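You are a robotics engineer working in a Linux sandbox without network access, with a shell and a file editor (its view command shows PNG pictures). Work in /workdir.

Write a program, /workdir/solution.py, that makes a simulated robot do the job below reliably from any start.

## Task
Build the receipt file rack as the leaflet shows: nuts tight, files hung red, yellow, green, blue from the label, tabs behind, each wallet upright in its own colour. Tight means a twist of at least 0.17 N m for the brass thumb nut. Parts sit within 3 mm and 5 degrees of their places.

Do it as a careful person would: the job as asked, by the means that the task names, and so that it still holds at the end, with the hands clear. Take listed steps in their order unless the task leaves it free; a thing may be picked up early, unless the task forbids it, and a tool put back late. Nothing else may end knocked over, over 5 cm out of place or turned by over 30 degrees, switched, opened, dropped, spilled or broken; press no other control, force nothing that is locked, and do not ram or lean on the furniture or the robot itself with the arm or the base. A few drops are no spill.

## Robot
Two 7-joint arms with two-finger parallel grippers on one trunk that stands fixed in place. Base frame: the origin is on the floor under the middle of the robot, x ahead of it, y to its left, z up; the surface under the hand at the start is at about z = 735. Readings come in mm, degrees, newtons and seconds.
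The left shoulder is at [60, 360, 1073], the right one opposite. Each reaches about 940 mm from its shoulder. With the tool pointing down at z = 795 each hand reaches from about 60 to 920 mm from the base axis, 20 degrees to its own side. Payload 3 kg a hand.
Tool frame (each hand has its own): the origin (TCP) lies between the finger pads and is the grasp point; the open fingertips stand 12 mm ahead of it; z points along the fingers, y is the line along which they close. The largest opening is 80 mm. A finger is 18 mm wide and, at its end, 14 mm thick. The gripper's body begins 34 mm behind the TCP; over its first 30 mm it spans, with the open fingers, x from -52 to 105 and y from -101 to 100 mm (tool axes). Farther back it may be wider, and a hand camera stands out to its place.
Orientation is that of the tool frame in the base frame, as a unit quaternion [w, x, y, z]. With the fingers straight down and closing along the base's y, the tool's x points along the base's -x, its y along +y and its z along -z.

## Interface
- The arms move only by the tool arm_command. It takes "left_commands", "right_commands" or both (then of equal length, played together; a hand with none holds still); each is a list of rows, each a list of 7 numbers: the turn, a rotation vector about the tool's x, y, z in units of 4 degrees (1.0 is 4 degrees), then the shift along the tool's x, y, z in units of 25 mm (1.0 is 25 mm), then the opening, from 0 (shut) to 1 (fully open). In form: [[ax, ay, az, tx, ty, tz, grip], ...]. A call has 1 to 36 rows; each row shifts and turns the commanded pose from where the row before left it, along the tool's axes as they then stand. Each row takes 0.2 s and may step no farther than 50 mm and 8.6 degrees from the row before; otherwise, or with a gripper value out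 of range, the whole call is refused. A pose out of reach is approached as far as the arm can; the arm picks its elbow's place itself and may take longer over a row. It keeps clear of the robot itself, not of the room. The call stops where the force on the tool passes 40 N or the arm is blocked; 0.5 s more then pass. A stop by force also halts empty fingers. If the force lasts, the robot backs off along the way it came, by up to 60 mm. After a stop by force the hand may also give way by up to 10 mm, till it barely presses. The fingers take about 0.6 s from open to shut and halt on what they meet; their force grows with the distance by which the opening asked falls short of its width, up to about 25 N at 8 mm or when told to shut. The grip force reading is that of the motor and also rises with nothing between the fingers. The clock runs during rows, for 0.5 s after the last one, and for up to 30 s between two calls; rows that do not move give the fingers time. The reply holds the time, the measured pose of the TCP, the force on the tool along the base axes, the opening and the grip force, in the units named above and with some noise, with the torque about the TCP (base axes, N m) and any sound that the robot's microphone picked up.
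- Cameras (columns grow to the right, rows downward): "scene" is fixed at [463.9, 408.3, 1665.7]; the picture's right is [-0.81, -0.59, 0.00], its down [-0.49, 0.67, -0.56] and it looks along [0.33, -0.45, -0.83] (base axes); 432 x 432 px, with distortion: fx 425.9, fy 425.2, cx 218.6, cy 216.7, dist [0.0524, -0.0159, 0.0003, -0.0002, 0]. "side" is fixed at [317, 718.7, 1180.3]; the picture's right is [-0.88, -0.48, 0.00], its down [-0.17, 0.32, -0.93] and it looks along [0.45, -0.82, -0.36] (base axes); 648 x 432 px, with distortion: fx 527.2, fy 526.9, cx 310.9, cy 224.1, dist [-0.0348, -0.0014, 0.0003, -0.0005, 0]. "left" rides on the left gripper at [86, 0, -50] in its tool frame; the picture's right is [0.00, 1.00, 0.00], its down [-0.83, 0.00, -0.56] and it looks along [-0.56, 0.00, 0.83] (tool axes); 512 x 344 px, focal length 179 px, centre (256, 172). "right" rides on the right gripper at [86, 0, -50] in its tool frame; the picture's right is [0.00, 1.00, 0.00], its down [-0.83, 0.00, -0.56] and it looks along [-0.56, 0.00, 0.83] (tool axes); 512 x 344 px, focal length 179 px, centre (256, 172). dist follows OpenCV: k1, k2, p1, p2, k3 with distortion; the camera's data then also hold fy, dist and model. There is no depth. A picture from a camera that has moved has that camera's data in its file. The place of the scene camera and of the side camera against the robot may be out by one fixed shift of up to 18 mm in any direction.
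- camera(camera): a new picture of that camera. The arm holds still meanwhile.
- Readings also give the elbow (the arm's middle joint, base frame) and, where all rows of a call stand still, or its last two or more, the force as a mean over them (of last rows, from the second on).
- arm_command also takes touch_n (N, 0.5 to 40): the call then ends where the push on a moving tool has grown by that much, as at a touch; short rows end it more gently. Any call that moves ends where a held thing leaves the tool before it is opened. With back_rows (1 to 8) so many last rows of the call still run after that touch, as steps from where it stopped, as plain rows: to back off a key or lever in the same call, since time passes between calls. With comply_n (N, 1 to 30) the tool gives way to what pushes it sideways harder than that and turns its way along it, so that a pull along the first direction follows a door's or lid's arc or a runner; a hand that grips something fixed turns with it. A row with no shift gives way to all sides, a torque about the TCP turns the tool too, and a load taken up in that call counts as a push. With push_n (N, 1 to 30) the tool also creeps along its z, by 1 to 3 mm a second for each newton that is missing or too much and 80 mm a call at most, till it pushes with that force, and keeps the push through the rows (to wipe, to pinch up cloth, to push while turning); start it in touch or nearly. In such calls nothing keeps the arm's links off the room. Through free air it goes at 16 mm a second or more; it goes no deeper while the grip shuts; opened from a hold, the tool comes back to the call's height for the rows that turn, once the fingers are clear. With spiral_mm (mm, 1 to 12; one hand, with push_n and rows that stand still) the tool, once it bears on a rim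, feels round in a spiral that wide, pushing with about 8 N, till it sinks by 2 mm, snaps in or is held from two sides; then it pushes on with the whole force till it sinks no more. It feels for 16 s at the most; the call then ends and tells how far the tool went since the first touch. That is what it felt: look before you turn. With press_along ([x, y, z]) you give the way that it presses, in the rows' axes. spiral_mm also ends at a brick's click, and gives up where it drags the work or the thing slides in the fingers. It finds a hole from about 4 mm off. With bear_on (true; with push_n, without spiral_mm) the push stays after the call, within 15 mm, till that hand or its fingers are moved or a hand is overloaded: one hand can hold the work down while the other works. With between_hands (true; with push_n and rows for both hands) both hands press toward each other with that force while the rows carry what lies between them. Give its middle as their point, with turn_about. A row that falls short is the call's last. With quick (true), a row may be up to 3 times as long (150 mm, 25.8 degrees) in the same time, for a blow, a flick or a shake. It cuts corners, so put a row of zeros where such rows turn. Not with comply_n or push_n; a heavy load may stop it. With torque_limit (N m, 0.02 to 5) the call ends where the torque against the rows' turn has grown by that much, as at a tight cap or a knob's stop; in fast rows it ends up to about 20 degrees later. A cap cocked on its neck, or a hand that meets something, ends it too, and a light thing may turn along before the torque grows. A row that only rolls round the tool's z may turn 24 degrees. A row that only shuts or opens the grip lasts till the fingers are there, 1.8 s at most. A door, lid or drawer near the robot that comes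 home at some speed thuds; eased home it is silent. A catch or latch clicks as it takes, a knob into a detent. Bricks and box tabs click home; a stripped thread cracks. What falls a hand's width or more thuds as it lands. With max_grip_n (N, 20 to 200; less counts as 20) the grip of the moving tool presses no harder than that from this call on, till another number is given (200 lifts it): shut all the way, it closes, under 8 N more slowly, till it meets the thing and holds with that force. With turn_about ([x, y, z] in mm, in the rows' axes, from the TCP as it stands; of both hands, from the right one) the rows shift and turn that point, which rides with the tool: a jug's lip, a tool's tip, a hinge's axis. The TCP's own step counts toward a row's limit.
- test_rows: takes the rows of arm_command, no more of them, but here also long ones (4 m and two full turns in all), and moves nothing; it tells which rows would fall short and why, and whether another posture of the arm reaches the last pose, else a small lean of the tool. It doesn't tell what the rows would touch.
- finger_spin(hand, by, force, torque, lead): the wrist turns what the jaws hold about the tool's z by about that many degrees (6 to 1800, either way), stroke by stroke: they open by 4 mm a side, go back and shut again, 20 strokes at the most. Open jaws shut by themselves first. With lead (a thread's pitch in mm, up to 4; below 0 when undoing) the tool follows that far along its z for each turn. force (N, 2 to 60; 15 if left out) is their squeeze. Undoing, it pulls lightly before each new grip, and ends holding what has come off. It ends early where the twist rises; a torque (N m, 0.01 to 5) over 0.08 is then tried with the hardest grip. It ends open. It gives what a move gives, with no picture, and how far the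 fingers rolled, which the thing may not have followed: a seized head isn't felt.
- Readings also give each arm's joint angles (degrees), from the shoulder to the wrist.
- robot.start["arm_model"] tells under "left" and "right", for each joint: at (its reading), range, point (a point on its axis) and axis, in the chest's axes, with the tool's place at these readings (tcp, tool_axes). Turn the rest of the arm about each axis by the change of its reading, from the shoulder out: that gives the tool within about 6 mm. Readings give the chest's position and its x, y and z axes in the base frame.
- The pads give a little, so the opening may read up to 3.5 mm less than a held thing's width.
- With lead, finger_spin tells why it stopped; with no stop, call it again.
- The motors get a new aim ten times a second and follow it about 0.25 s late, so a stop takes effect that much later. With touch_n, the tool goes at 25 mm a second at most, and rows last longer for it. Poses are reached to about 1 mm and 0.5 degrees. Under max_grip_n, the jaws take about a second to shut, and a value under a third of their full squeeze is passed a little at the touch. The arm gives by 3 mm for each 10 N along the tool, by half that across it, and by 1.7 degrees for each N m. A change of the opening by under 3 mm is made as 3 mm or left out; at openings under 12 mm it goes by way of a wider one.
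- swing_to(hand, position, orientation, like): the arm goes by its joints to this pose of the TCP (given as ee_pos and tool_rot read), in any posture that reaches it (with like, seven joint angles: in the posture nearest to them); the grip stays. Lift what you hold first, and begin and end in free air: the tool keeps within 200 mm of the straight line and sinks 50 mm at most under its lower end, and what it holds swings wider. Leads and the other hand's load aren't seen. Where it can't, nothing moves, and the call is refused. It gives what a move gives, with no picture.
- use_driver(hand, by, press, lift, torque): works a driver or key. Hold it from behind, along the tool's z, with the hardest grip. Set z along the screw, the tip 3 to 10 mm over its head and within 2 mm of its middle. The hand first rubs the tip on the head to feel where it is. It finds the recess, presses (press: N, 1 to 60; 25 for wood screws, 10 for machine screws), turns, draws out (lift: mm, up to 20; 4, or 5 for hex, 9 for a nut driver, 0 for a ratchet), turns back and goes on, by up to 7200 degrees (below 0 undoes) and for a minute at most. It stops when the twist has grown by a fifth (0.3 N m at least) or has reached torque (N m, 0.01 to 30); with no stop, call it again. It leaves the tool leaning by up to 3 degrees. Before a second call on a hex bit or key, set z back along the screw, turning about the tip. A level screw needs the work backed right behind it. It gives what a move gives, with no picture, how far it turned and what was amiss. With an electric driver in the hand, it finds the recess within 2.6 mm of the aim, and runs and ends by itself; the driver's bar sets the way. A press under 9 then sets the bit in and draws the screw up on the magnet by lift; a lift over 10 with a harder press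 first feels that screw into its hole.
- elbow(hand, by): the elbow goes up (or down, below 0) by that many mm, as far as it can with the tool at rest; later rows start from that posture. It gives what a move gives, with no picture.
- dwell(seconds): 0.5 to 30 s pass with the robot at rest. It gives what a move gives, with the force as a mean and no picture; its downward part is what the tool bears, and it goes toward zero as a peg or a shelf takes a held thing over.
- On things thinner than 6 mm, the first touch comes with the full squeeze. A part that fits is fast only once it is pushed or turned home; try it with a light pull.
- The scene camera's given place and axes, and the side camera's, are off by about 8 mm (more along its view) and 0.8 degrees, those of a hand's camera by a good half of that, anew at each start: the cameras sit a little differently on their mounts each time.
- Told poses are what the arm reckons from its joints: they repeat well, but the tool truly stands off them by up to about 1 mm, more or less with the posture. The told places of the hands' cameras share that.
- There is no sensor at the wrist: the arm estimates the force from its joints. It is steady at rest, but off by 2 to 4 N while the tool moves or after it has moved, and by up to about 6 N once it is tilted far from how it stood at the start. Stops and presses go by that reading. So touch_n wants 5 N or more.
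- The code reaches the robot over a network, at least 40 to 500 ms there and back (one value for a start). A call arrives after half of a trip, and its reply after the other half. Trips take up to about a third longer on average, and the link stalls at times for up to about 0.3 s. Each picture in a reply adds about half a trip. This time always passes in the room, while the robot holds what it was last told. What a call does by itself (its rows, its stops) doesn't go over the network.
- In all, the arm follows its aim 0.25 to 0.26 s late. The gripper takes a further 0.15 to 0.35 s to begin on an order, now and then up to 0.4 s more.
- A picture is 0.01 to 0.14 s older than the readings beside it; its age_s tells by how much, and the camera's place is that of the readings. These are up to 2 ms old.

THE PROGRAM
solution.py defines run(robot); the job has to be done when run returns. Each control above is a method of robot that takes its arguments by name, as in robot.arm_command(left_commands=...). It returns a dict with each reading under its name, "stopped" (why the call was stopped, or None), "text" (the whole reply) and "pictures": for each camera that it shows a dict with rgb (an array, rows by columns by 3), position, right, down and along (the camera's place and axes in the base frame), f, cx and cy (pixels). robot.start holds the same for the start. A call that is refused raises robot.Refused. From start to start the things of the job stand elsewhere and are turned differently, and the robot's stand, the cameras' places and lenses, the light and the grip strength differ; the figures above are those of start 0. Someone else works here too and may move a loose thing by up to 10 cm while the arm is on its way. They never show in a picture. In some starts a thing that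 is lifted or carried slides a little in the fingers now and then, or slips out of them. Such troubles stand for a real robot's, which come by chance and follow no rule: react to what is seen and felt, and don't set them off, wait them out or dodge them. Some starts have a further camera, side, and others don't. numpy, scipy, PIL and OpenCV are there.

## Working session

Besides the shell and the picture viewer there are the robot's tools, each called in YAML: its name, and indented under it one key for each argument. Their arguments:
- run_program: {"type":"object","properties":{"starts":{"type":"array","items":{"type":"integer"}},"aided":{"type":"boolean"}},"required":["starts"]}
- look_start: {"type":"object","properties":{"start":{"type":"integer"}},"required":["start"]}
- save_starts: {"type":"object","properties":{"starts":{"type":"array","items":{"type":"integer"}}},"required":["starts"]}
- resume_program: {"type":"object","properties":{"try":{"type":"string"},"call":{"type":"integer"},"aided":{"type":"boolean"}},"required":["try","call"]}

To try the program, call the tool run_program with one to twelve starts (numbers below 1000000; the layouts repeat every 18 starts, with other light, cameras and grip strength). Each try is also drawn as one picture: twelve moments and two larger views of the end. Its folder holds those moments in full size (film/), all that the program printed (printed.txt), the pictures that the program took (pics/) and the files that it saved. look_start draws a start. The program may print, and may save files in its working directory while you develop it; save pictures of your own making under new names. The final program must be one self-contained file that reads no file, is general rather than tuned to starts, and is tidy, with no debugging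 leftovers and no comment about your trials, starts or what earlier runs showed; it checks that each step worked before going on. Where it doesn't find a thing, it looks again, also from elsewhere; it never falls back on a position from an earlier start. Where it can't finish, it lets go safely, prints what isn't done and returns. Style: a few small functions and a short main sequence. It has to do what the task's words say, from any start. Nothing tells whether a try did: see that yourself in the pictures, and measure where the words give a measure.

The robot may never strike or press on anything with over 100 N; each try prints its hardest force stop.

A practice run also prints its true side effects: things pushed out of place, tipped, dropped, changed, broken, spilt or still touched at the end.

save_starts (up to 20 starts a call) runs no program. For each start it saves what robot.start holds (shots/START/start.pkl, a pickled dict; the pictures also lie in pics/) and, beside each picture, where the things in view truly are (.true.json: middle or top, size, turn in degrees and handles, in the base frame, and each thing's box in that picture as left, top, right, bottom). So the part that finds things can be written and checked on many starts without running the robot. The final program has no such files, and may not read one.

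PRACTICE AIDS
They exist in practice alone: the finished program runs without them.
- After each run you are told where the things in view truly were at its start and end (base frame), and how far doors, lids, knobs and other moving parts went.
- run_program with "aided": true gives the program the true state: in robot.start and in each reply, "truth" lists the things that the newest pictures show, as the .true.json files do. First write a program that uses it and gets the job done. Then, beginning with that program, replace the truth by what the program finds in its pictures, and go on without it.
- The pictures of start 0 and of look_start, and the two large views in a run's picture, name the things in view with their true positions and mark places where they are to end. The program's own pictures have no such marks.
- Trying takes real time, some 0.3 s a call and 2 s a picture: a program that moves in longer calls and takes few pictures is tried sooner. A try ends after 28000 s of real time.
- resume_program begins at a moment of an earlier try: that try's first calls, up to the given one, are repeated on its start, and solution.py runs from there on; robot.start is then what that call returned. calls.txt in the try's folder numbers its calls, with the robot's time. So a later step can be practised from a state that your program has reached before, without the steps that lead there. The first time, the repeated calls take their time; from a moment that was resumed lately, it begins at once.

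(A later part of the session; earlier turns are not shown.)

```bash
cd /workdir; cat src/55_rails.py src/60_nuts.py src/70_files.py src/80_wallets.py src/90_main.py
```

```text
# ---------------------------------------------------------------- rails

RAIL_GRIP = hand(0, 0, 0)


def take_rail(job, arm):
    """Takes the rail off its rests, after sliding it away from the base if need be."""
    T, clear = pose(*at(job.loose), yaw_of(job.kit) - 90 * arm.side), job.base[0, 3] - 144
    for _ in range(3):
        arm.grip = 26.
        arm.move(raised(arm.aim, 980), raised(T @ RAIL_GRIP, 980))
        T = seek(arm, RAIL, T, [(30, 3), (21, 3), FIX, (12, 3), FIX], T @ hand(0, 0, 110))
        if T[0, 3] < clear + 6:
            grasp(job, arm, T, RAIL_GRIP)
            arm.glide(moved(arm.aim, (0, 0, 12)), step=6)
            return arm.glide(moved(arm.aim, (0, 0, 190)), step=30)
        arm.move(hand(*at(T) + (-50, 0, 210), -90 * arm.side), hand(*at(T) + (-40, 0, 210), 0, 25),
                 hand(*at(T) + (-40, 0, 60), 0, 25))
        drag(arm, at(T), X * (clear - T[0, 3]), 6)
        T = job.loose = shifted_to(T, clear, T[1, 3])
    raise Trouble("a rail cannot be got at")


def set_rail(job, arm):
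    seat = pose(0, 106 * arm.side, RAIL_TOP)

    def above(height):
        return holding_at(arm, job.base @ moved(seat, (0, 0, height)))

    take_rail(job, job.use(arm))
    arm.move(above(50), above(19))
    for _ in range(3):
        find_base(job, sight(job, arm), 2)
        arm.move(above(16), within=1)
        if arm.feel(above(1), 5, 2):
            arm.press(arm.aim, 10, spiral_mm=2)
        arm.press(arm.aim, 10)
        rest = arm.tool[2, 3] - max(above(0)[2, 3], job.base[2, 3] + RAIL_TOP)
        note("rail rest", rest)  #dev
        if rest < 2:
            arm.open(30)
            arm.glide(moved(arm.aim, (0, 0, 40)))
            return seat
        arm.move(above(19))
    raise Trouble("a rail does not go over its studs")


# ---------------------------------------------------------------- nuts

THREAD = 6.2                    # length of the thread that a nut runs down, at 1 mm a turn
LEAN = 25.                      # pitch of the hand with which the far nuts are within reach
HANDOVER = pose(-190, 0, -8)    # a place between the rests that both arms reach


def nut_grip(yaw=0., pitch=LEAN):
    return hand(0, 0, 2.5, yaw, pitch)


def free_turns(job, arm, T):
    """The turns of an upright nut in which the usual grip has room."""
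    turns, things = [pose(*at(T), yaw) for yaw in range(-50, 51, 10)], obstacles(job)
    return [T for T in turns if fits(job, arm, moved(T @ nut_grip(), (0, 0, 2)), 29, things)]


def take_nut(job, arm, ranges):
    """Takes a nut from the mat, with the fingers turned so that they miss its neighbours, and lifts it."""
    def crowding(T):
        tips = apply(T, np.vstack([grid((10, 2), (7, 2), FIX) + y * Y for y in (-23, 23)]))
        return arm.view.pick(brass, tips).mean() + abs(yaw_of(T)) / 2000

    arm.grip, T = 29., job.loose
    job.use(arm).move(raised(arm.aim, 960), hand(590, T[1, 3], 960))
    T = seek(arm, NUT, pose(*at(T)), ranges, hand(590, T[1, 3], 930))
    T = seek(arm, NUT, T, [(10, 2), (10, 2), FIX, FIX, FIX], moved(T @ nut_grip(), (-25, 0, 55)))
    job.loose, brass, turns = T, arm.view.likeness("brass"), free_turns(job, arm, T)
    if not turns:
        raise Trouble("the nut lies where the fingers have no room")
    grasp(job, arm, min(turns, key=crowding), nut_grip())
    arm.glide(moved(arm.aim, (0, 0, 20)), hand(job.kit[0, 3] - 190, T[1, 3], MAT + 45, 0, LEAN), step=25)


def fetch_nut(job, arm, socket):
    """The nuts lie on the left; for the right arm, the left one puts one down between the rests.

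    A nut is carried round the open files, not over them.
    """
    place, carrier = job.kit @ HANDOVER, job.left
    if arm is job.left or distance(job.loose, place) > 30:
        take_nut(job, carrier, [(40, 4), (130, 4), FIX, FIX, FIX])
    if carrier.holding and arm is job.right:
        carrier.glide(holding_at(carrier, moved(place, (0, 0, 28))), holding_at(carrier, moved(place, (0, 0, 10))), step=25)
        carrier.feel(holding_at(carrier, moved(place, (0, 0, -3))))
        carrier.open(36)
    if arm is job.right:
        take_nut(job, arm, [(20, 4), (20, 4), FIX, FIX, FIX])
    before = shifted_to(arm.aim, arm.aim[0, 3], apply(job.base, socket)[1])
    arm.glide(before, raised(before, 960), step=30)


def wrench(job, arm, socket, height, share, pitch):
    """The hand on a nut at that height, at a share from 1 to -1 of the widest stroke that it reaches."""
    point = apply(job.base, socket + (0, 0, height))
    heading = np.degrees(np.arctan2(*(point - arm.shoulder)[1::-1]))
    swing = reachable(arm, range(60 if pitch else 90, 19, -2), lambda swing: pose(*point) @ nut_grip(heading + swing, pitch))
    return pose(*point) @ nut_grip(heading + share * swing, pitch)


def stroke(arm, end, back):
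    """Grips, turns to the end pose, lets go and turns back; all about the upright through the nut."""
    rows, turn = [], 8.5 if end[2, 2] > -.99 else 20
    for grip, target in ((0., arm.aim), (0., end), (0., end), (32., end), (32., back)):
        arm.grip = grip
        rows += arm.rows([target], turn=turn)
    arm.part_with()
    if arm.send(rows):
        raise Trouble("the hand met something while it turned a nut")


def nut_height(job, arm, socket, height):
    """Measures how high a nut stands on its stud."""
    view = arm.look()
    T, full = search(view, NUT, pose(*apply(job.base, socket + (0, 0, height)), yaw_of(arm.tool)),
                     [FIX, (2, 1), (6, 1), FIX, FIX])
    edges = NUT.edges(T, view)
    x, share = fit([view], lambda x, _: placed(edges, T @ pose(*x)), (.08, 1, 1), (3, 2, 1.5))
    note("nut", view.call, at(inv(job.base) @ T @ pose(*x)) - socket, full, share)  #dev
    if full < .6 or share < .4:
        raise Trouble("the nut is not on its stud")
    return at(inv(job.base) @ T @ pose(*x))[2]


def twist(arm):
    """Turns the nut on in small steps, and measures the most that it holds against the fingers."""
    arm.shut(NUT.thickness, nut_grip())
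    arm.holding, readings = False, []
    for _ in range(8):
        arm.glide(about(at(arm.aim), -5 * Z) @ arm.aim)
        readings.append(arm.torque @ arm.tool[:3, 2])
    arm.open(32)
    note("twist", vec(*readings), arm.torque @ arm.tool[:3, 2])  #dev
    return (arm.torque @ arm.tool[:3, 2] - min(readings)) / -arm.tool[2, 2]


def start_nut(job, arm, socket):
    """Presses the held nut on its stud and gives it a first turn."""
    def hold(height, share):
        return moved(wrench(job, arm, socket, NUT_TOP + THREAD + height, share, LEAN), (0, 0, slid))

    slid = 0
    arm.move(hold(35, 0), hold(14, 0))
    find_base(job, sight(job, arm), 2)
    slid = at(inv(arm.load) @ inv(nut_grip()))[2]
    arm.move(hold(5, .8), within=1)
    arm.feel(hold(-2, .8), 5, 2)
    arm.press(about(at(arm.aim), Z * (yaw_of(hold(0, -1)) - yaw_of(arm.aim))) @ arm.aim, 6)
    note("nut on", at(inv(job.base) @ arm.tool @ arm.load) - socket, slid)  #dev
    arm.open(32)


def tighten(job, arm, socket):
    """Runs a nut down its stud, till it sits on the rail and holds the twist."""
    height, pitch = NUT_TOP + THREAD, LEAN if socket[0] > 0 else 0

    def hold(share):
        return wrench(job, arm, socket, height, share, pitch)

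    for _ in range(12):
        arm.move(wrench(job, arm, socket, height, 0, LEAN))
        height = max(NUT_TOP, nut_height(job, arm, socket, height))
        arm.move(hold(1), within=1.5)
        if height < NUT_TOP + .7:
            for _ in range(2):
                stroke(arm, hold(-1), hold(1))
            if twist(arm) > .24:
                return arm.move(moved(arm.aim, (0, 0, 30)), hand(*at(arm.aim) + (-60, 0, 60), 0, 15))
        for _ in range(7):
            if height > NUT_TOP + .2:
                height -= (yaw_of(hold(1)) - yaw_of(hold(-1))) / 360
                stroke(arm, hold(-1), hold(1))
    raise Trouble("a nut does not become tight")


def set_nut(job, socket):
    arm, seat = job.left if socket[1] > 0 else job.right, pose(*socket + (0, 0, NUT_TOP))
    if distance(job.loose, job.base @ seat) > 12:
        fetch_nut(job, arm, socket)
        start_nut(job, arm, socket)
    else:
        arm.grip = 32.
        job.use(arm).move(raised(arm.aim, 980), wrench(job, arm, socket, NUT_TOP + 50, 0, LEAN))
    tighten(job, arm, socket)
    return seat


# ---------------------------------------------------------------- files

def hung(x):
    return pose(x, 0, FILE_TOP, -90)


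def find_in_row(job, arm):
    """Has a close look at the file or wallet that is next."""
    stand = pose(*at(job.loose)) @ hand(-60, 0, 70, 0, 15)
    arm.move(raised(arm.aim, 1000), raised(stand, 1000))
    return seek(arm, job.part, job.loose, [(30, 3), (30, 3), FIX, (21, 3), FIX], stand)


def file_grip(part):
    """A file is pinched by its rear wall; the foremost one, which will have no room behind it, by its front wall."""
    return hand(-15, -14 if part is FILES["red"] else 14, -8, 0, 10)


def take_file(job, arm):
    arm.grip = 13.
    T, grip = find_in_row(job, arm), file_grip(job.part)
    arm.move(raised(T @ grip, arm.aim[2, 3]))
    grasp(job, arm, T, grip, 43, 2)
    arm.glide(moved(arm.aim, (0, 0, 15)), step=8)
    arm.glide(moved(arm.aim, (0, 0, 188)), step=25)


def over(job, arm, seat, height):
    """The tool pose that holds a part above its seat; its top leans toward the robot if the reach asks for that."""
    T = job.base @ moved(seat, (0, 0, height))
    foot = apply(T, job.part.shape[1].mean(0))
    return reachable(arm, [holding_at(arm, about(foot, -lean * Y) @ T) for lean in np.arange(0, 12, .5)])


def hang_file(job, arm, seat):
    arm.move(over(job, arm, seat, 157), step=25, turn=6)
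    sight(job, arm)
    arm.move(over(job, arm, seat, 152), within=1.5)
    if arm.feel(over(job, arm, seat, 80), 5, 5) or arm.feel(over(job, arm, seat, 10), 5, 5):
        raise Trouble("a file does not go in between the rails")
    arm.move(arm.aim, within=1)
    arm.feel(over(job, arm, seat, -4), 5, 2)
    note("hang", six(inv(job.base) @ arm.tool @ arm.load))  #dev
    arm.open(10)
    arm.move(moved(arm.aim, (0, 0, 45)))


def see_filed(job, arm, guess):
    """The pose, on the base, of the file or wallet that is about at a guess."""
    arm.move(raised(arm.aim, 975), job.base @ hand(guess[0, 3] - 20, 0, FILE_TOP + 65, 0, 33))
    view = arm.look()
    T, full = search(view, job.part, job.base @ guess, [(4, 2), (16, 2), FIX, (4, 2), FIX])
    edges = job.part.edges(T, view)
    error, share = fit([view], lambda x, _: placed(edges, T @ pose(*x)), (2, 2, .05, 2, 1, .3), (3, 2, 1.5))
    note("file", view.call, six(inv(job.base) @ T @ pose(*error)), full, share)  #dev
    if full < .6 or share < .4:
        raise Trouble(f"the {job.part.name} does not hang on the rails")
    return inv(job.base) @ T @ pose(*error)


def push_file(job, arm, start, end):
    """Slides a hung file back along the rails with the tips of the open fingers."""
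    def touching(x):
        return job.base @ hand(x - 30, 0, FILE_TOP - 1, 0, 30)

    arm.grip = 80.
    arm.move(moved(touching(start - 10), (0, 0, 50)), touching(start - 10), within=1.5)
    arm.feel(touching(end), 8, 4)
    job.loose = job.base @ hung(at(inv(job.base) @ arm.tool)[0] + 30)
    arm.glide(touching(end - 12))


def set_file(job):
    """Hangs the file at the front, where the arm reaches, and pushes it back to its place."""
    arm, place, beyond = job.use(job.left), PLACES[job.part.colour], 1.
    arm.move(raised(arm.aim, 1000), job.base @ hand(-90, 0, 230, 0, 15))
    find_base(job, arm.look())
    if job.loose[2, 3] < job.base[2, 3] + FILE_TOP - 20:
        take_file(job, arm)
        hang_file(job, arm, hung(min(place, -45)))
    for _ in range(4):
        T = see_filed(job, arm, hung(at(inv(job.base) @ job.loose)[0]))
        if T[0, 3] > place - 1.3:
            return T
        push_file(job, arm, T[0, 3], place + beyond)
        beyond += 1
    raise Trouble(f"the {job.part.name} does not slide to its place")


# ---------------------------------------------------------------- wallets

WALLET_GRIP = hand(-65, 0, -12, 0, 35)


def take_wallet(job, arm):
    arm.grip = 28.
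    T = find_in_row(job, arm)
    arm.move(raised(T @ WALLET_GRIP, arm.aim[2, 3]))
    grasp(job, arm, T, WALLET_GRIP, 37)
    arm.glide(moved(arm.aim, (0, 0, 20)), step=8)
    arm.glide(moved(arm.aim, (0, 0, 195)), step=25)


def file_wallet(job, arm, seat, clear):
    """Lowers the held wallet into its file, till the fingertips are just above a height."""
    start = over(job, arm, seat, 165)
    arm.move(moved(start, (-40, -50, 0)), start, step=25, turn=6)
    sight(job, arm)
    arm.move(over(job, arm, seat, 150), within=1.5)
    end = max(0, job.base[2, 3] + clear + 16.5 - over(job, arm, seat, 0)[2, 3])
    for height in np.linspace(150, end, 5)[1:]:
        if arm.feel(over(job, arm, seat, height), 5, 5):
            raise Trouble("a wallet does not go into its file")
    arm.move(arm.aim, within=.8)
    note("wallet", six(inv(job.base @ seat) @ arm.tool @ arm.load))  #dev
    arm.open(18)
    arm.move(moved(arm.aim, (0, 0, 45)))


def is_filed(job, arm, seat):
    """Whether the wallet's top edge shows above its file."""
    arm.move(raised(arm.aim, 985), job.base @ hand(seat[0, 3] - 20, 0, FILE_TOP + 75, 0, 33))
    view = arm.look()
    like = view.likeness(job.part.colour)
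    shown = max(view.pick(like, apply(job.base @ seat, grid((75, 5), FIX, FIX) + y * Y)).mean() for y in (-3, 0, 3))
    note("filed", view.call, shown)  #dev
    return shown > .55


def set_wallet(job):
    arm, colour = job.use(job.right), job.part.colour
    place = next(T for part, T in job.fitted if part is FILES[colour])
    seat = pose(*at(place)[:2], WALLET_TOP, 90)
    if job.loose is job.origin or not is_filed(job, arm, seat):
        take_wallet(job, arm)
        file_wallet(job, arm, seat, FILE_TOP + 22 * (colour == "blue"))
        if not is_filed(job, arm, seat):
            raise Trouble(f"the {job.part.name} does not stand in its file")
    return seat


# ---------------------------------------------------------------- the job

def steps(job):
    """The leaflet's steps: what each is called, the part that it fits, its function and that one's arguments."""
    return [("checking the left camera", None, calibrate, job.left),
            ("checking the right camera", None, calibrate, job.right),
            ("drawing the base forward", None, draw_base),
            ("finding the parts", None, take_stock),
            ("the weight", WEIGHT, set_weight),
            ("the far left post", POST, set_post, FAR_LEFT),
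            ("the near left post", POST, set_post, NEAR_LEFT),
            ("the near right post", POST, set_post, NEAR_RIGHT),
            ("the far right post", POST, set_post, FAR_RIGHT),
            ("the right rail", RAIL, set_rail, job.right),
            ("the left rail", RAIL, set_rail, job.left),
            ("the far left nut", NUT, set_nut, FAR_LEFT),
            ("the near left nut", NUT, set_nut, NEAR_LEFT),
            ("the far right nut", NUT, set_nut, FAR_RIGHT),
            ("the near right nut", NUT, set_nut, NEAR_RIGHT),
            *((f"the {part.name}", part, set_file) for part in FILES.values()),
            *((f"the {part.name}", part, set_wallet) for part in WALLETS.values())]


def issue(job, part):
    """Takes the next part of a kind off the stock; the weight and the nuts lie loose before the rows."""
    kept = [index for index, (other, _) in enumerate(job.stock) if other is part]
    if kept:
        return job.stock.pop(kept[0])[1]
    return job.kit @ (pose(-150, -330, 8) if part is WEIGHT else pose(-170, 290, -8))


def attempt(job, name, part, step, *arguments):
    """Does a step, several times over if need be, and tells whether it worked."""
    job.part = part
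    job.origin = job.loose = None if part is None else issue(job, part)
    for turn, aside in enumerate((0, 0, 0, -160, 0, 160, 0, -380, 0)):
        try:
            if turn:
                free_hands(job)
            if turn and part is not None:
                recover(job, aside * Y)
            seat = step(job, *arguments)
            job.fitted += [(part, seat)] * (part is not None)
            return True
        except (Trouble, job.robot.Refused) as trouble:
            print(f"{name}: {trouble}")
            report(job)  #dev
    return False


def withdraw(job):
    for _ in range(4):
        try:
            return free_hands(job)
        except (Trouble, job.robot.Refused) as trouble:
            print(f"taking the hands away: {trouble}")


def run(robot):
    job = Job(robot)
    todo = steps(job)
    while todo and attempt(job, *todo[0]):
        todo.pop(0)
    withdraw(job)
    print("Not done: " + ", ".join(step[0] for step in todo) if todo else "The rack is built.")
```

```bash
cd /workdir; cat src/85_strays.py; cat dev/hooks.py dev/dv.py
```

```text
# ---------------------------------------------------------------- finding a part that has slipped

FLIPS = [pose(), pose(yaw=180), pose(pitch=180), pose(roll=180)]
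FLATS = [*FILES.values(), *WALLETS.values()]

# Turns about its middle that leave a part as good as it was.
TURNS = {WEIGHT: FLIPS, RAIL: FLIPS, **dict.fromkeys((POST, NUT), [pose(yaw=yaw) for yaw in range(0, 360, 15)]),
         **dict.fromkeys(FILES.values(), FLIPS[:1]), **dict.fromkeys(WALLETS.values(), FLIPS[:2])}

# What tells a part's top from its bottom: the stud, the collar, the tab and the label.
BOSSES = {POST: prism(circle(0, 3, ANY, 8)[:, :2], 13) + 13 * Z,
          NUT: prism(circle(0, 6.5, ANY, 12)[:, :2], 3.5) - 10.5 * Z,
          **{FILES[colour]: box(44.5, 2, 22) + (1.31 * place, 14, 22) for colour, place in PLACES.items()},
          **dict.fromkeys(WALLETS.values(), box(53, 11, 12) - 5 * Z)}
POST_FACE = Part("post", "bright metal", box(1, 12, 152))       # a fallen post's other faces only mirror the ground


def look_from(job, arm, ideal, things):
    """A view from the free place that is nearest to an ideal one."""
    for shift in sorted(grid((200, 25), (100, 25), (100, 25)) + (-200, 0, 100), key=np.linalg.norm):
        for stand in (hand(*ideal + shift, 0, pitch) for pitch in (0, 15)):
            way = fits(job, arm, stand, 80, things, 12) and route(job, arm, arm.aim, stand, 80, things)
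            if way:
                arm.move(*way, stand)
                return arm.look()
    raise Trouble("no place is free to look from")


def survey(job, point, rise, *more):
    """Three views of a point from about that high above it, with known parts of a like colour masked."""
    arm, things = job.use(job.left if point[1] > job.kit[1, 3] else job.right), np.array([*obstacles(job), *more])
    arm.grip = 80.
    views = [look_from(job, arm, point + vec(-back, aside, 0) * (20 + rise / 4) + (20, 0, rise), things)
             for back, aside in ((0, -1), (1.2, 0), (0, 1))]
    alike = (job.part.colour, "yellow") if job.part is NUT else (job.part.colour,)
    for view in views:
        view.blocks = [(part.bulk, T) for part, T in job.others() if part.colour in alike]
        view.blocks += [(LEAFLET, job.kit), (TABLE_FRONT, job.kit), (LABEL, job.base)] * ("metal" in alike)
    return views


def match(views, part, guess, radius):
    """The pose within a radius of a guess at which a part best explains the views, and whether it does so well."""
    rng, shape, size = np.random.default_rng(0), part.shape - at(part.middle), np.ptp(part.shape, axis=(0, 1))
    likes, sharps = [view.likeness(part.colour) for view in views], [view.sharpness() for view in views]
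    centre, lever = guess @ part.middle, np.sqrt(size @ size - size ** 2)[::-1] / 115
    spots = (*at(centre)[:2], MAT + 90) + grid((radius, radius / 50), (radius, radius / 50), (96, 4))
    chance = np.prod([view.pick(like, spots) for view, like in zip(views, likes)], 0).astype(float) ** 2 + 1e-12
    T = np.tile(centre, (40000, 1, 1))
    T[1:, :3, 3] = rng.choice(spots, len(T) - 1, p=chance / chance.sum())
    T[10000:, :3, :3] = Rotation.random(len(T) - 10000, rng).as_matrix()
    for step in np.geomspace(min(12, size.max() / 8), .7, 16):
        full, plain = np.mean([fill(view, like, shape, T, max(2, step), 3) for view, like in zip(views, likes)], 0)
        edged = np.mean([np.subtract(*fill(view, sharp, shape, T, 0, 3)) for view, sharp in zip(views, sharps)], 0)
        corners = spread(T, shape.reshape(-1, 3))
        beyond = np.maximum((500, -2000, MAT - 12) - corners, corners - (950, 2000, 1100)).clip(0).max((1, 2))
        order = np.argsort(beyond / 20 + .4 * np.abs(T[:, 2, :3]).sum(1) - full - plain - 2 * full * edged
                           + np.linalg.norm(T[:, :2, 3] - at(centre)[:2], axis=1) / 1000)
        kept, plain = T[order[:max(10, int(step * 20))]], plain[order[0]]
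        noise = 2 * step * rng.standard_normal((1500, 6)) * rng.random((1500, 6)) ** 2 / np.r_[1, 1, 1, lever]
        T = np.concatenate([kept, rng.choice(kept, len(noise)) @ poses(noise)])
    T, edges = kept[0], [outline(shape, kept[0], view) for view in views]
    x, share = fit(views, lambda x, view: placed(edges[views.index(view)], T @ pose(*x)),
                   np.r_[2, 2, 2, np.minimum(2 / lever, 2)], (3, 2, 1.5))
    note("match", part.name, [view.call for view in views], six(T @ pose(*x)), full[order[0]], plain, share)  #dev
    return T @ pose(*x) @ inv(part.middle), plain > .4 and share > .45


def middle_of(job):
    return at(job.loose @ job.part.middle)


def variants(part, T, turns):
    return [T @ part.middle @ turn @ inv(part.middle) for turn in turns]


def face_up(T):
    """The pose of a fallen post, rolled about its length till its x points up."""
    return T @ pose(yaw=np.degrees(np.arctan2(T[2, 1], T[2, 0])))


def hunt(job, aside):
    """Finds the part in work, however it lies, about where it was last or aside from there."""
    def unlikely(T):
        moves = np.linalg.norm((apply(T, part.shape[1]) - apply(job.loose, part.shape[1]))[:, :2], axis=1).mean()
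        if part not in BOSSES:
            return moves
        return moves - 2000 * np.mean([support(view, outline(BOSSES[part], T, view), T[None]) for view in views[:3]])

    part, views = job.part, survey(job, vec(*middle_of(job)[:2], MAT + 30) + aside, 250)
    T, found = match(views, part, moved(job.loose, aside), 200)
    if found and part in (POST, NUT):
        views = survey(job, at(T @ part.middle), 70, apply(T, part.bulk)) + views
        if part is POST and abs(T[2, 2]) < .65:
            T, found = match(views, POST_FACE, face_up(T) @ pose(6), 50)
            T = face_up(T) @ pose(-6)
        else:
            T, found = match(views, part, T, 25)
    if found:
        note("flips", vec(*map(unlikely, variants(part, T, FLIPS))))  #dev
        T = min(variants(part, T, FLIPS), key=unlikely)
        job.loose = min(variants(part, T, TURNS[part]), key=lambda T: angle(T, job.origin))
        note("hunted", part.name, six(job.loose), tilt_of(job.loose))  #dev
    return found


# ---------------------------------------------------------------- putting a part that has slipped to rights

BENCH = pose(-188, -270, -22)       # a free place on the mat

# Where a part may be pinched.
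HANDLES = {WEIGHT: [(x, 0, -6) for x in (0, -25, 25)], RAIL: [(x, 0, 0) for x in range(-60, 61, 30)],
           POST: [(0, 0, z) for z in range(-12, -150, -32)], NUT: [(0, 0, 0), (0, 0, -5)],
           **dict.fromkeys(FILES.values(), [(x, 0, -8) for x in (-42, 0, 42)]
                           + [(x, 0, z) for x in (-84, 84) for z in (-8, -40, -70)]),
           **dict.fromkeys(WALLETS.values(), [(-37, 0, -8), (0, 0, 0), (37, 0, -8)]
                           + [(x, 0, z) for x in (-74, 74) for z in (-8, -40, -70, -128)])}


def resting(part, place, *turn):
    """The pose of a part that is turned in some way and rests with its middle above a place."""
    T = pose(0, 0, 0, *turn) @ inv(part.middle)
    return place @ moved(T, (0, 0, -apply(T, part.bulk)[..., 2].min()))


def homes(job):
    """Groups of poses for the part in work: first those from which it can be taken on, then the stages before."""
    part, front = job.part, job.kit @ pose(-185, 0, -14)
    if part is WEIGHT:
        return [[resting(part, job.kit @ BENCH @ pose(23))]]
    if part is RAIL:
        return [[resting(part, front @ pose(-5), 90)]]
    if part is POST:
        return [[resting(part, place, yaw, 90) for yaw in (90, -90)] for place in (job.kit @ BENCH, job.base @ pose(-55))]
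    if part is NUT:
        return [[resting(part, job.kit @ HANDOVER @ pose(z=-14), 0, pitch) for pitch in {tilt, -tilt}]
                for tilt in (0, 25, 38, 112, 180)]
    side, pitches = (1, [(0,)]) if part in FILES.values() else (-1, [(0,), (90, -90)])
    return [[resting(part, place, yaw, pitch) for yaw in (-70, 70) for pitch in group]
            for group in pitches for place in (job.kit @ pose(-185, 270 * side, -22), front)]


def ready(job):
    """Whether the usual steps can go on from where the part in work is."""
    part, T, things, (x, y, z) = job.part, job.loose, obstacles(job), at(inv(job.kit) @ job.loose)
    if tilt_of(T) > (12 if part is NUT else 4):
        return False
    if part is WEIGHT:
        return abs(z - 8) < 3 and x < -80 and y < -150 or distance(T, job.base @ pose(*POCKET + (0, 0, 14))) < 3
    if part is POST:
        return any(fits(job, arm, T @ POST_GRIP, 40, things) for arm in (job.left, job.right))
    if part is RAIL:
        return abs(z + 8) < 3 and abs(y) < 25 and abs(abs(yaw_of(T)) - 90) < 10
    if part is NUT:
        return x < -140 and y > -30 and len(free_turns(job, job.left, T)) > 1 or z > NUT_TOP - 4
    if abs(y) < 20 and z > FILE_TOP - 4:
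        return True
    return (fits(job, job.left, T @ file_grip(part), 13, things) if part in FILES.values()
            else fits(job, job.right, T @ WALLET_GRIP, 28, things))


def put_down(arm, way, end):
    arm.move(*way, moved(end, (0, 0, 22)), step=25, turn=6)
    arm.feel(moved(end, (0, 0, -8)), 5, 2)
    arm.open(arm.width + 14)
    arm.glide(arm.aim @ pose(z=-35))


def put_back(job, arm):
    """Gets rid of the held part: at a home if there is a way, and else on what lies below."""
    stands = [resting(POST, place, yaw) for place in (job.kit @ BENCH, job.base @ pose(-40)) for yaw in (0, -90, 90)]
    for home in stands if job.part is POST else sum(homes(job), []):
        end = holding_at(arm, home)
        way = route(job, arm, arm.aim, end, round(arm.width), obstacles(job), arm.load)
        if way and arm.follows(*way, end):
            return put_down(arm, way, end)
    try:
        arm.feel(moved(arm.aim, (0, 0, MAT - arm.aim[2, 3])))
    finally:
        arm.open(arm.width + 14)


def grips(job, group):
    """The ways to put the part at one of some homes, easiest first: the home, the part's pose and the hand's in it."""
    part, choices = job.part, []
    most, step, backs = ((120, 76), 15, (0, 4)) if part in FLATS else ((46, 41), 5, (0, 4, 8, 12))
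    leans = [pose(0, 0, 0, yaw, pitch) for yaw in (0, 180) for pitch in range(-180, 180, step)]
    for home, lean in ((home, lean) for home in group for lean in leans if tilt_of(home @ lean) < most[1]):
        for T in (T for T in variants(part, job.loose, TURNS[part]) if tilt_of(T @ lean) < most[0]):
            cost = sum(tilt_of(end) + (yaw_of(end) / 20) ** 2 for end in (T @ lean, home @ lean)) + 90 * abs(T[2, 1])
            choices += [(cost + np.linalg.norm(handle - at(part.middle)) / 6 + 2 * back, home, T,
                         moved(lean, handle) @ DOWN @ pose(z=-back)) for handle in HANDLES[part] for back in backs]
    return [choice[1:] for choice in sorted(choices, key=lambda choice: choice[0])]


def pinch(job, arm, way, T, grip):
    """Comes along the fingers to a part that lies anyhow, and takes hold."""
    arm.grip = job.part.thickness + 12
    arm.move(*way, T @ grip @ pose(z=-35), within=1.5)
    if arm.feel(T @ grip, 6, 3) and distance(arm.aim, T @ grip) > 3:
        raise Trouble(f"the fingers came down on the {job.part.name}")
    arm.shut(job.part.thickness, inv(T) @ arm.aim)


def solid(part, T, margin=0):
    return apply(T, swollen(part.shape if part in FLATS else part.bulk, margin))


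def room_for(job, arm, T, grip, things):
    """Whether the open hand has room to come along the fingers to a grip."""
    things = np.array([*things, solid(job.part, T)])
    return all(fits(job, arm, T @ grip @ pose(z=z), job.part.thickness + 12, things) for z in (0, -18, -35))


def transfer(job):
    """Takes the part as it lies and puts it down at the first home to which one grip leads; tells whether any did."""
    part, things, opening = job.part, obstacles(job), job.part.thickness + 12
    for group in homes(job):
        if any(distance(T, home) < 30 and angle(T, home) < 28 and (part is not NUT or tilt_of(home) > 45)
               for T in variants(part, job.loose, TURNS[part]) for home in group):
            break
        for home, T, grip in grips(job, group):
            for arm in (job.right, job.left):
                start, end = T @ grip, home @ grip
                if not (fits(job, arm, end, opening, things) and room_for(job, arm, T, grip, things)):
                    continue
                carry = route(job, arm, start, end, opening, things, inv(grip))
                way = carry and route(job, arm, arm.aim, start @ pose(z=-35), opening, np.array([*things, solid(part, T)]))
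                if way and arm.follows(*way, start, *carry, end):
                    note("transfer", arm.name, six(start @ DOWN), six(end @ DOWN), at(grip), carry[0][2, 3])  #dev
                    pinch(job, arm, way, T, grip)
                    put_down(arm, carry, holding_at(arm, home))
                    return True
    return False


def slideways(job, things):
    """The shifts by which the part can be slid, best first.

    A file or wallet that lies flat has to stand out over the table's edge; anything else needs room for a grip.
    """
    def cost(shift):
        if part in FLATS and tilt_of(job.loose) > 60:
            return np.hypot(3 * (x + shift[0] - front), abs(y + shift[1]) - 250)
        room = sum(any(room_for(job, arm, moved(T, shift), grip, things) for arm in (job.left, job.right))
                   for _, T, grip in choices[::len(choices) // 120 + 1])
        return np.abs(shift) @ (.4, .8, 0) + (-100 * min(room + 3, 9) if room else x + shift[0])

    part, shifts, (x, y, _) = job.part, [], apply(inv(job.kit), middle_of(job))
    body, front = solid(part, job.loose, -2), -222 if part in FLATS else -190
    underside = body[..., 2].max() - np.ptp(part.shape, axis=(0, 1)).min() + 5
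    fences = np.array([thing for thing in things if thing[..., 2].max() > underside and not collide(body, thing)])
    for way in (pose(yaw=yaw)[:3, 0] for yaw in range(0, 360, 15)):
        for shift in np.outer(range(15, 330, 12), way):
            if collide(body + shift, fences) or x + shift[0] < front or abs(y + shift[1]) > max(400, abs(y) + 1):
                break
            shifts.append(shift)
    choices = [choice for group in homes(job)[:2 if part in FLATS else None] for choice in grips(job, group)]
    return sorted(shifts, key=cost)


def touches(job):
    """Poses in which the shut fingertips touch the part's upper face, the handiest first."""
    T, half = job.loose @ job.part.middle, np.ptp(job.part.shape, axis=(0, 1)) / 2
    up = np.eye(3)[np.argmax(np.abs(T[2, :3]))]
    spots = np.unique(grid(*3 * [(1, .5)]) * np.abs(half - 16) * (1 - up), axis=0) + up * half * np.sign(T[2, :3])
    tools = [hand(*point, *turn) @ pose(z=-12.5) for point in apply(T, spots)
             for turn in grid((90, 45), (20, 20), (20, 20))]
    return sorted(tools, key=lambda tool: tilt_of(tool @ DOWN) + abs(yaw_of(tool)) / 10
                  + np.linalg.norm(at(tool) - at(T) - .3 * half.max() * X) / 2)


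def slide(job):
    """Slides the part under the shut fingertips to where it is easier to take. The hand comes in from there."""
    things = obstacles(job)
    everything = np.array([*things, solid(job.part, job.loose)])
    starts = [(arm, tool) for tool in touches(job) for arm in (job.right, job.left)
              if fits(job, arm, moved(tool, (0, 0, 8)), 0, things, 4)]
    for shift in slideways(job, things) if starts else ():
        for arm, tool in starts[::len(starts) // 60 + 1]:
            low, high = ([moved(tool, along + rise * Z) for along in (shift, 0)] for rise in (8, 28))
            way = (low[0][0, 3] > job.kit[0, 3] - 205 and passable(job, arm, *low, 0, things, 4)
                   and passable(job, arm, *high, 0, everything, 3) and route(job, arm, arm.aim, high[0], 0, everything))
            if way and arm.follows(*way, *high, tool, low[0]):
                note("slide", arm.name, six(tool @ DOWN), shift)  #dev
                arm.grip = 0.
                arm.move(*way, *high, step=25, within=1.5)
                arm.feel(moved(tool, (0, 0, -12)), 5, 2)
                arm.press(arm.aim, 7)
                job.loose = moved(job.loose, shift)
                arm.press(moved(arm.aim, shift), 7)
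                return arm.glide(high[0])
    raise Trouble(f"the {job.part.name} lies where the hands cannot get at it")


def on_bench(job):
    """Whether the post lies across the mat, with room for the hand at its top."""
    x, y, z = apply(inv(job.kit @ BENCH), middle_of(job))
    return -24 < x < 9 and abs(y) < 70 and z < 10 and abs(job.loose[1, 2]) > .99


def erect_post(job, arm):
    """Takes the lying post near its top with the hand leaning one way, and stands it up by leaning the other way."""
    T, grip = face_up(job.loose) @ pose(yaw=180), hand(0, 0, -22, 0, 60) @ pose(z=-11.5)
    pinch(job, arm, [raised(T @ grip, 1000)], T, grip)
    end = holding_at(arm, resting(POST, job.kit @ BENCH @ pose(0, 30), -90))
    put_down(arm, (raised(arm.aim, MAT + 175), raised(end, MAT + 175)), end)


def free_hands(job):
    """Lets go of what is held and takes both hands away."""
    for arm in (job.left, job.right):
        arm.aim = arm.tool
        if arm.holding:
            put_back(job, arm)
        arm.open(min(80, arm.width + 8))
        park(arm)


def recover(job, aside):
    """Finds the part in work and makes it ready for the usual steps."""
    for _ in range(8):
        found = hunt(job, aside)
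        if ready(job) and (found or not aside.any()):
            job.loose = pose(*at(job.loose), yaw_of(job.loose))
            return
        if not found:
            raise Trouble(f"the {job.part.name} is nowhere in sight")
        for arm in (job.left, job.right):
            park(arm)
        if job.part is POST and on_bench(job):
            erect_post(job, job.right)
        elif not transfer(job):
            slide(job)
        aside = 0 * aside
    raise Trouble(f"the {job.part.name} cannot be put to rights")



# ---- dev hooks
import traceback, time as _time
RESUME=None; AT=None; FIRST=None; LAST=None; VERBOSE=False; STOPLEN=60
def experiment(job): pass
def before(job,i,step): pass
CALLS=[0]; _LOG=open('log.txt','w'); _P=print; _ELB=open('elbow.txt','w')
def note(*a):
    _P(f'[{CALLS[0]}]',*[np.round(x,2) if isinstance(x,(float,np.floating,np.ndarray)) else x for x in a],file=_LOG,flush=True)
def print(*a):
    _P(*a); note(*a)
class Counted:
    def __init__(s,r): s._r=r; s.start=r.start; s.Refused=r.Refused; s.last=r.start; s.truth={}
    def __getattr__(s,n):
        f=getattr(s._r,n)
        def g(**k):
            CALLS[0]+=1
            s.last=f(**k); return s.last
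        return g
_send=Arm.send; DROP=[None,'']
def _logged(self,rows,**o):
    aim=self.aim
    if DROP[0] is not None and self.holding and not o and (DROP[1] in self.job.part.name):
        k=int(DROP[0]); DROP[0]-=len(rows)
        if k<len(rows) and k<34:
            DROP[0]=None; note('INJECT',self.job.part.name,k,len(rows))
            cut=[list(r) for r in rows[:k+3]]; cut+=[[0]*7 for _ in range(k+3-len(cut))]
            for r in cut[k:k+2]: r[6]=min(1,(self.holding+10)/80)
            self.robot.arm_command(**{self.name+'_commands':cut}); rows=[[0]*7]+rows[k+3:]
            try: _send(self,rows[:1])
            except Trouble: self.aim=self.tool; raise
        else: DROP[0]=max(0,DROP[0])
    try: return _send(self,rows,**o)
    finally:
        r=self.robot.last
        print_=_P; print_(CALLS[0],self.name[0],six(self.tool@DOWN).round(0),'elbow',np.round(r[self.name+'_elbow']),'j',np.round(r[self.name+'_joint angles']),file=_ELB,flush=True)
        if VERBOSE or o or r['stopped']:
            note(' ',self.name[0],len(rows),' '.join(f'{k}={v}' for k,v in o.items() if k!='press_along'),'at',at(self.tool),'err',at(self.tool)-at(aim),turn_of(self.tool@inv(aim)).round(1),'f',self.force,'t',self.torque,'w',self.width,(r['stopped'] or '').replace('the force on the tool changed by as much as was asked','TOUCH').replace('stopped in ','')[:STOPLEN])
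        extra=[l for l in r['text'].split('\n') if l.strip() and not l.startswith(('time_s','left_','right_','chest','left joints','right joints','stops so far','hardest press')) and l[:40] not in (r['stopped'] or '')]
        if extra: note('   TEXT',' | '.join(extra)[:400])
Arm.send=_logged
_look=Arm.look
def _kept(self,*a,**k):
    v=_look(self,*a,**k); v.call=CALLS[0]
    d=dict(v.__dict__); d['rgb']=d['rgb'].astype(np.float16)
    pickle.dump(dict(view=d,truth=self.robot.last.get('truth')),open(f'v{CALLS[0]}.pkl','wb'))
    return v
Arm.look=_kept
def report(job):
    note('  where',' <- '.join(f'{f.name}:{f.lineno}' for f in traceback.extract_tb(sys.exc_info()[2])[::-1][:7]))
    try:
        for a in (job.left,job.right): note('REPORT',a.name,six(a.tool@DOWN).round(0),a.holding)
        r=job.robot.camera(camera='scene'); cv2.imwrite(f'scene{CALLS[0]}.png',r['pictures']['scene']['rgb'][...,::-1])
        pickle.dump(r.get('truth'),open(f'truth{CALLS[0]}.pkl','wb'))
        if job.part is not None: note('TRUTH',[(t['centre'],t['yaw'],t['tilt']) for t in r.get('truth') or [] if all(w in t['name'] for w in job.part.name.split())])
    except Exception as e: note('report failed',repr(e))
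def save(job,name):
    job.right.send(job.right.rows([job.right.aim]))
    st=dict(calls=CALLS[0],job={k:v for k,v in job.__dict__.items() if k not in('robot','left','right')},
            arms={h:{k:v for k,v in getattr(job,h).__dict__.items() if k not in('robot','job','view')} for h in('left','right')})
    _pk(open(f'ck_{name}.pkl','wb')).dump(st); note('== checkpoint',name,'call',CALLS[0],'t',job.robot.last['time_s'])
def run(robot):
    robot=Counted(robot)
    if RESUME:
        st=_upk(open('/workdir/runs/'+RESUME+'.pkl','rb')).load(); CALLS[0]=st['calls']
        job=Job.__new__(Job); job.__dict__.update(st['job']); job.robot=robot
        for h in('left','right'):
            a=Arm.__new__(Arm); a.__dict__.update(st['arms'][h]); a.robot=robot; a.job=job; a.joints=robot.start[h+'_joint angles']; setattr(job,h,a)
        if AT:
            CALLS[0]=AT
            for a in (job.left,job.right): a.read(robot.start); a.aim=a.tool; a.grip=a.width; a.holding=False
    else: job=Job(robot)
    try:
        S=steps(job)
        if FIRST!='-':
            for i in range(FIRST or 0,len(S) if LAST is None else LAST+1):
                before(job,i,S[i])
                if not attempt(job,*S[i]): print('NOT DONE',S[i][0]); break
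                save(job,str(i))
            if LAST is None: withdraw(job)
        experiment(job)
    except Exception as e:
        note(' <- '.join(f'{f.name}:{f.lineno}' for f in traceback.extract_tb(e.__traceback__)[::-1][:6])); print('FAILED',repr(e)); report(job)
    save(job,'end')
# dev helpers (appended after the src files)
import pickle, os, sys, glob
np.set_printoptions(precision=2,suppress=True,linewidth=200)
def load_view(f,mount=np.zeros(6)):
    d=pickle.load(open(f,'rb'))
    if 'view' in d:
        v=View.__new__(View); v.__dict__.update(d['view']); v.rgb=v.rgb.astype(np.float32); v.blocks=[]; return v
    T=np.eye(4); T[:3,:3]=d['R']; T[:3,3]=d['p']
    return View(d['pic'],mount,np.ones(3),T,80.)
def draw(v,E=None,s=3,box=None,gain=1.3,E2=None):
    im=cv2.resize(np.clip(v.rgb[...,::-1]*gain,0,255).astype(np.uint8),None,fx=s,fy=s,interpolation=cv2.INTER_CUBIC)
    for F,col in ((E,(0,255,255)),(E2,(255,0,255))):
        if F is None: continue
        u=v.project(F[:,:3]); ok=v.shows(F[:,:3])
        for p,o in zip(u,ok):
            if np.abs(p).max()<2000: cv2.circle(im,tuple(int(round(c*16)) for c in (p+.5)*s-.5),16,col if o else (0,0,255),-1,cv2.LINE_AA,4)
    if box is not None:
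        u=v.project(E[:,:3])
        lo=(np.clip(u.min(0)-box,0,None).astype(int)*s).astype(int); hi=((u.max(0)+box).astype(int)*s).astype(int)
        im=im[lo[1]:hi[1],lo[0]:hi[0]]
    return np.ascontiguousarray(im[::-1,::-1])
def sheet(ims,out='/workdir/v/a.png',cols=2,scale=1):
    ims=[cv2.resize(i,None,fx=scale,fy=scale,interpolation=cv2.INTER_AREA if scale<1 else cv2.INTER_CUBIC) for i in ims if i.size]
    h=max(i.shape[0] for i in ims); w=max(i.shape[1] for i in ims)
    W=np.zeros((h*((len(ims)+cols-1)//cols),w*min(cols,len(ims)),3),np.uint8)
    for i,im in enumerate(ims): W[h*(i//cols):h*(i//cols)+im.shape[0],w*(i%cols):w*(i%cols)+im.shape[1]]=im
    cv2.imwrite(out,W)
def six(T):
    a=Rotation.from_matrix(T[:3,:3]).as_euler('ZYX',degrees=True)
    return np.r_[at(T),a[0],-a[1],a[2]]
def note(*a): print(*[np.round(x,2) if isinstance(x,(float,np.floating,np.ndarray)) else x for x in a])
def V(run,n): return load_view(sorted(glob.glob(f'/workdir/runs/{run}*'))[-1]+f'/v{n}.pkl')
class _pk(pickle.Pickler):
    def persistent_id(s,o): return o.name if isinstance(o,Part) else None
class _upk(pickle.Unpickler):
    def persistent_load(s,n):
        L=[p for g in list(globals().values()) for p in (g.values() if isinstance(g,dict) else g if isinstance(g,list) else [g]) if isinstance(p,Part)]
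        return [p for p in L if p.name==n][0]
def CK(run,n): return _upk(open(sorted(glob.glob(f'/workdir/runs/{run}*'))[-1]+f'/ck_{n}.pkl','rb')).load()
```

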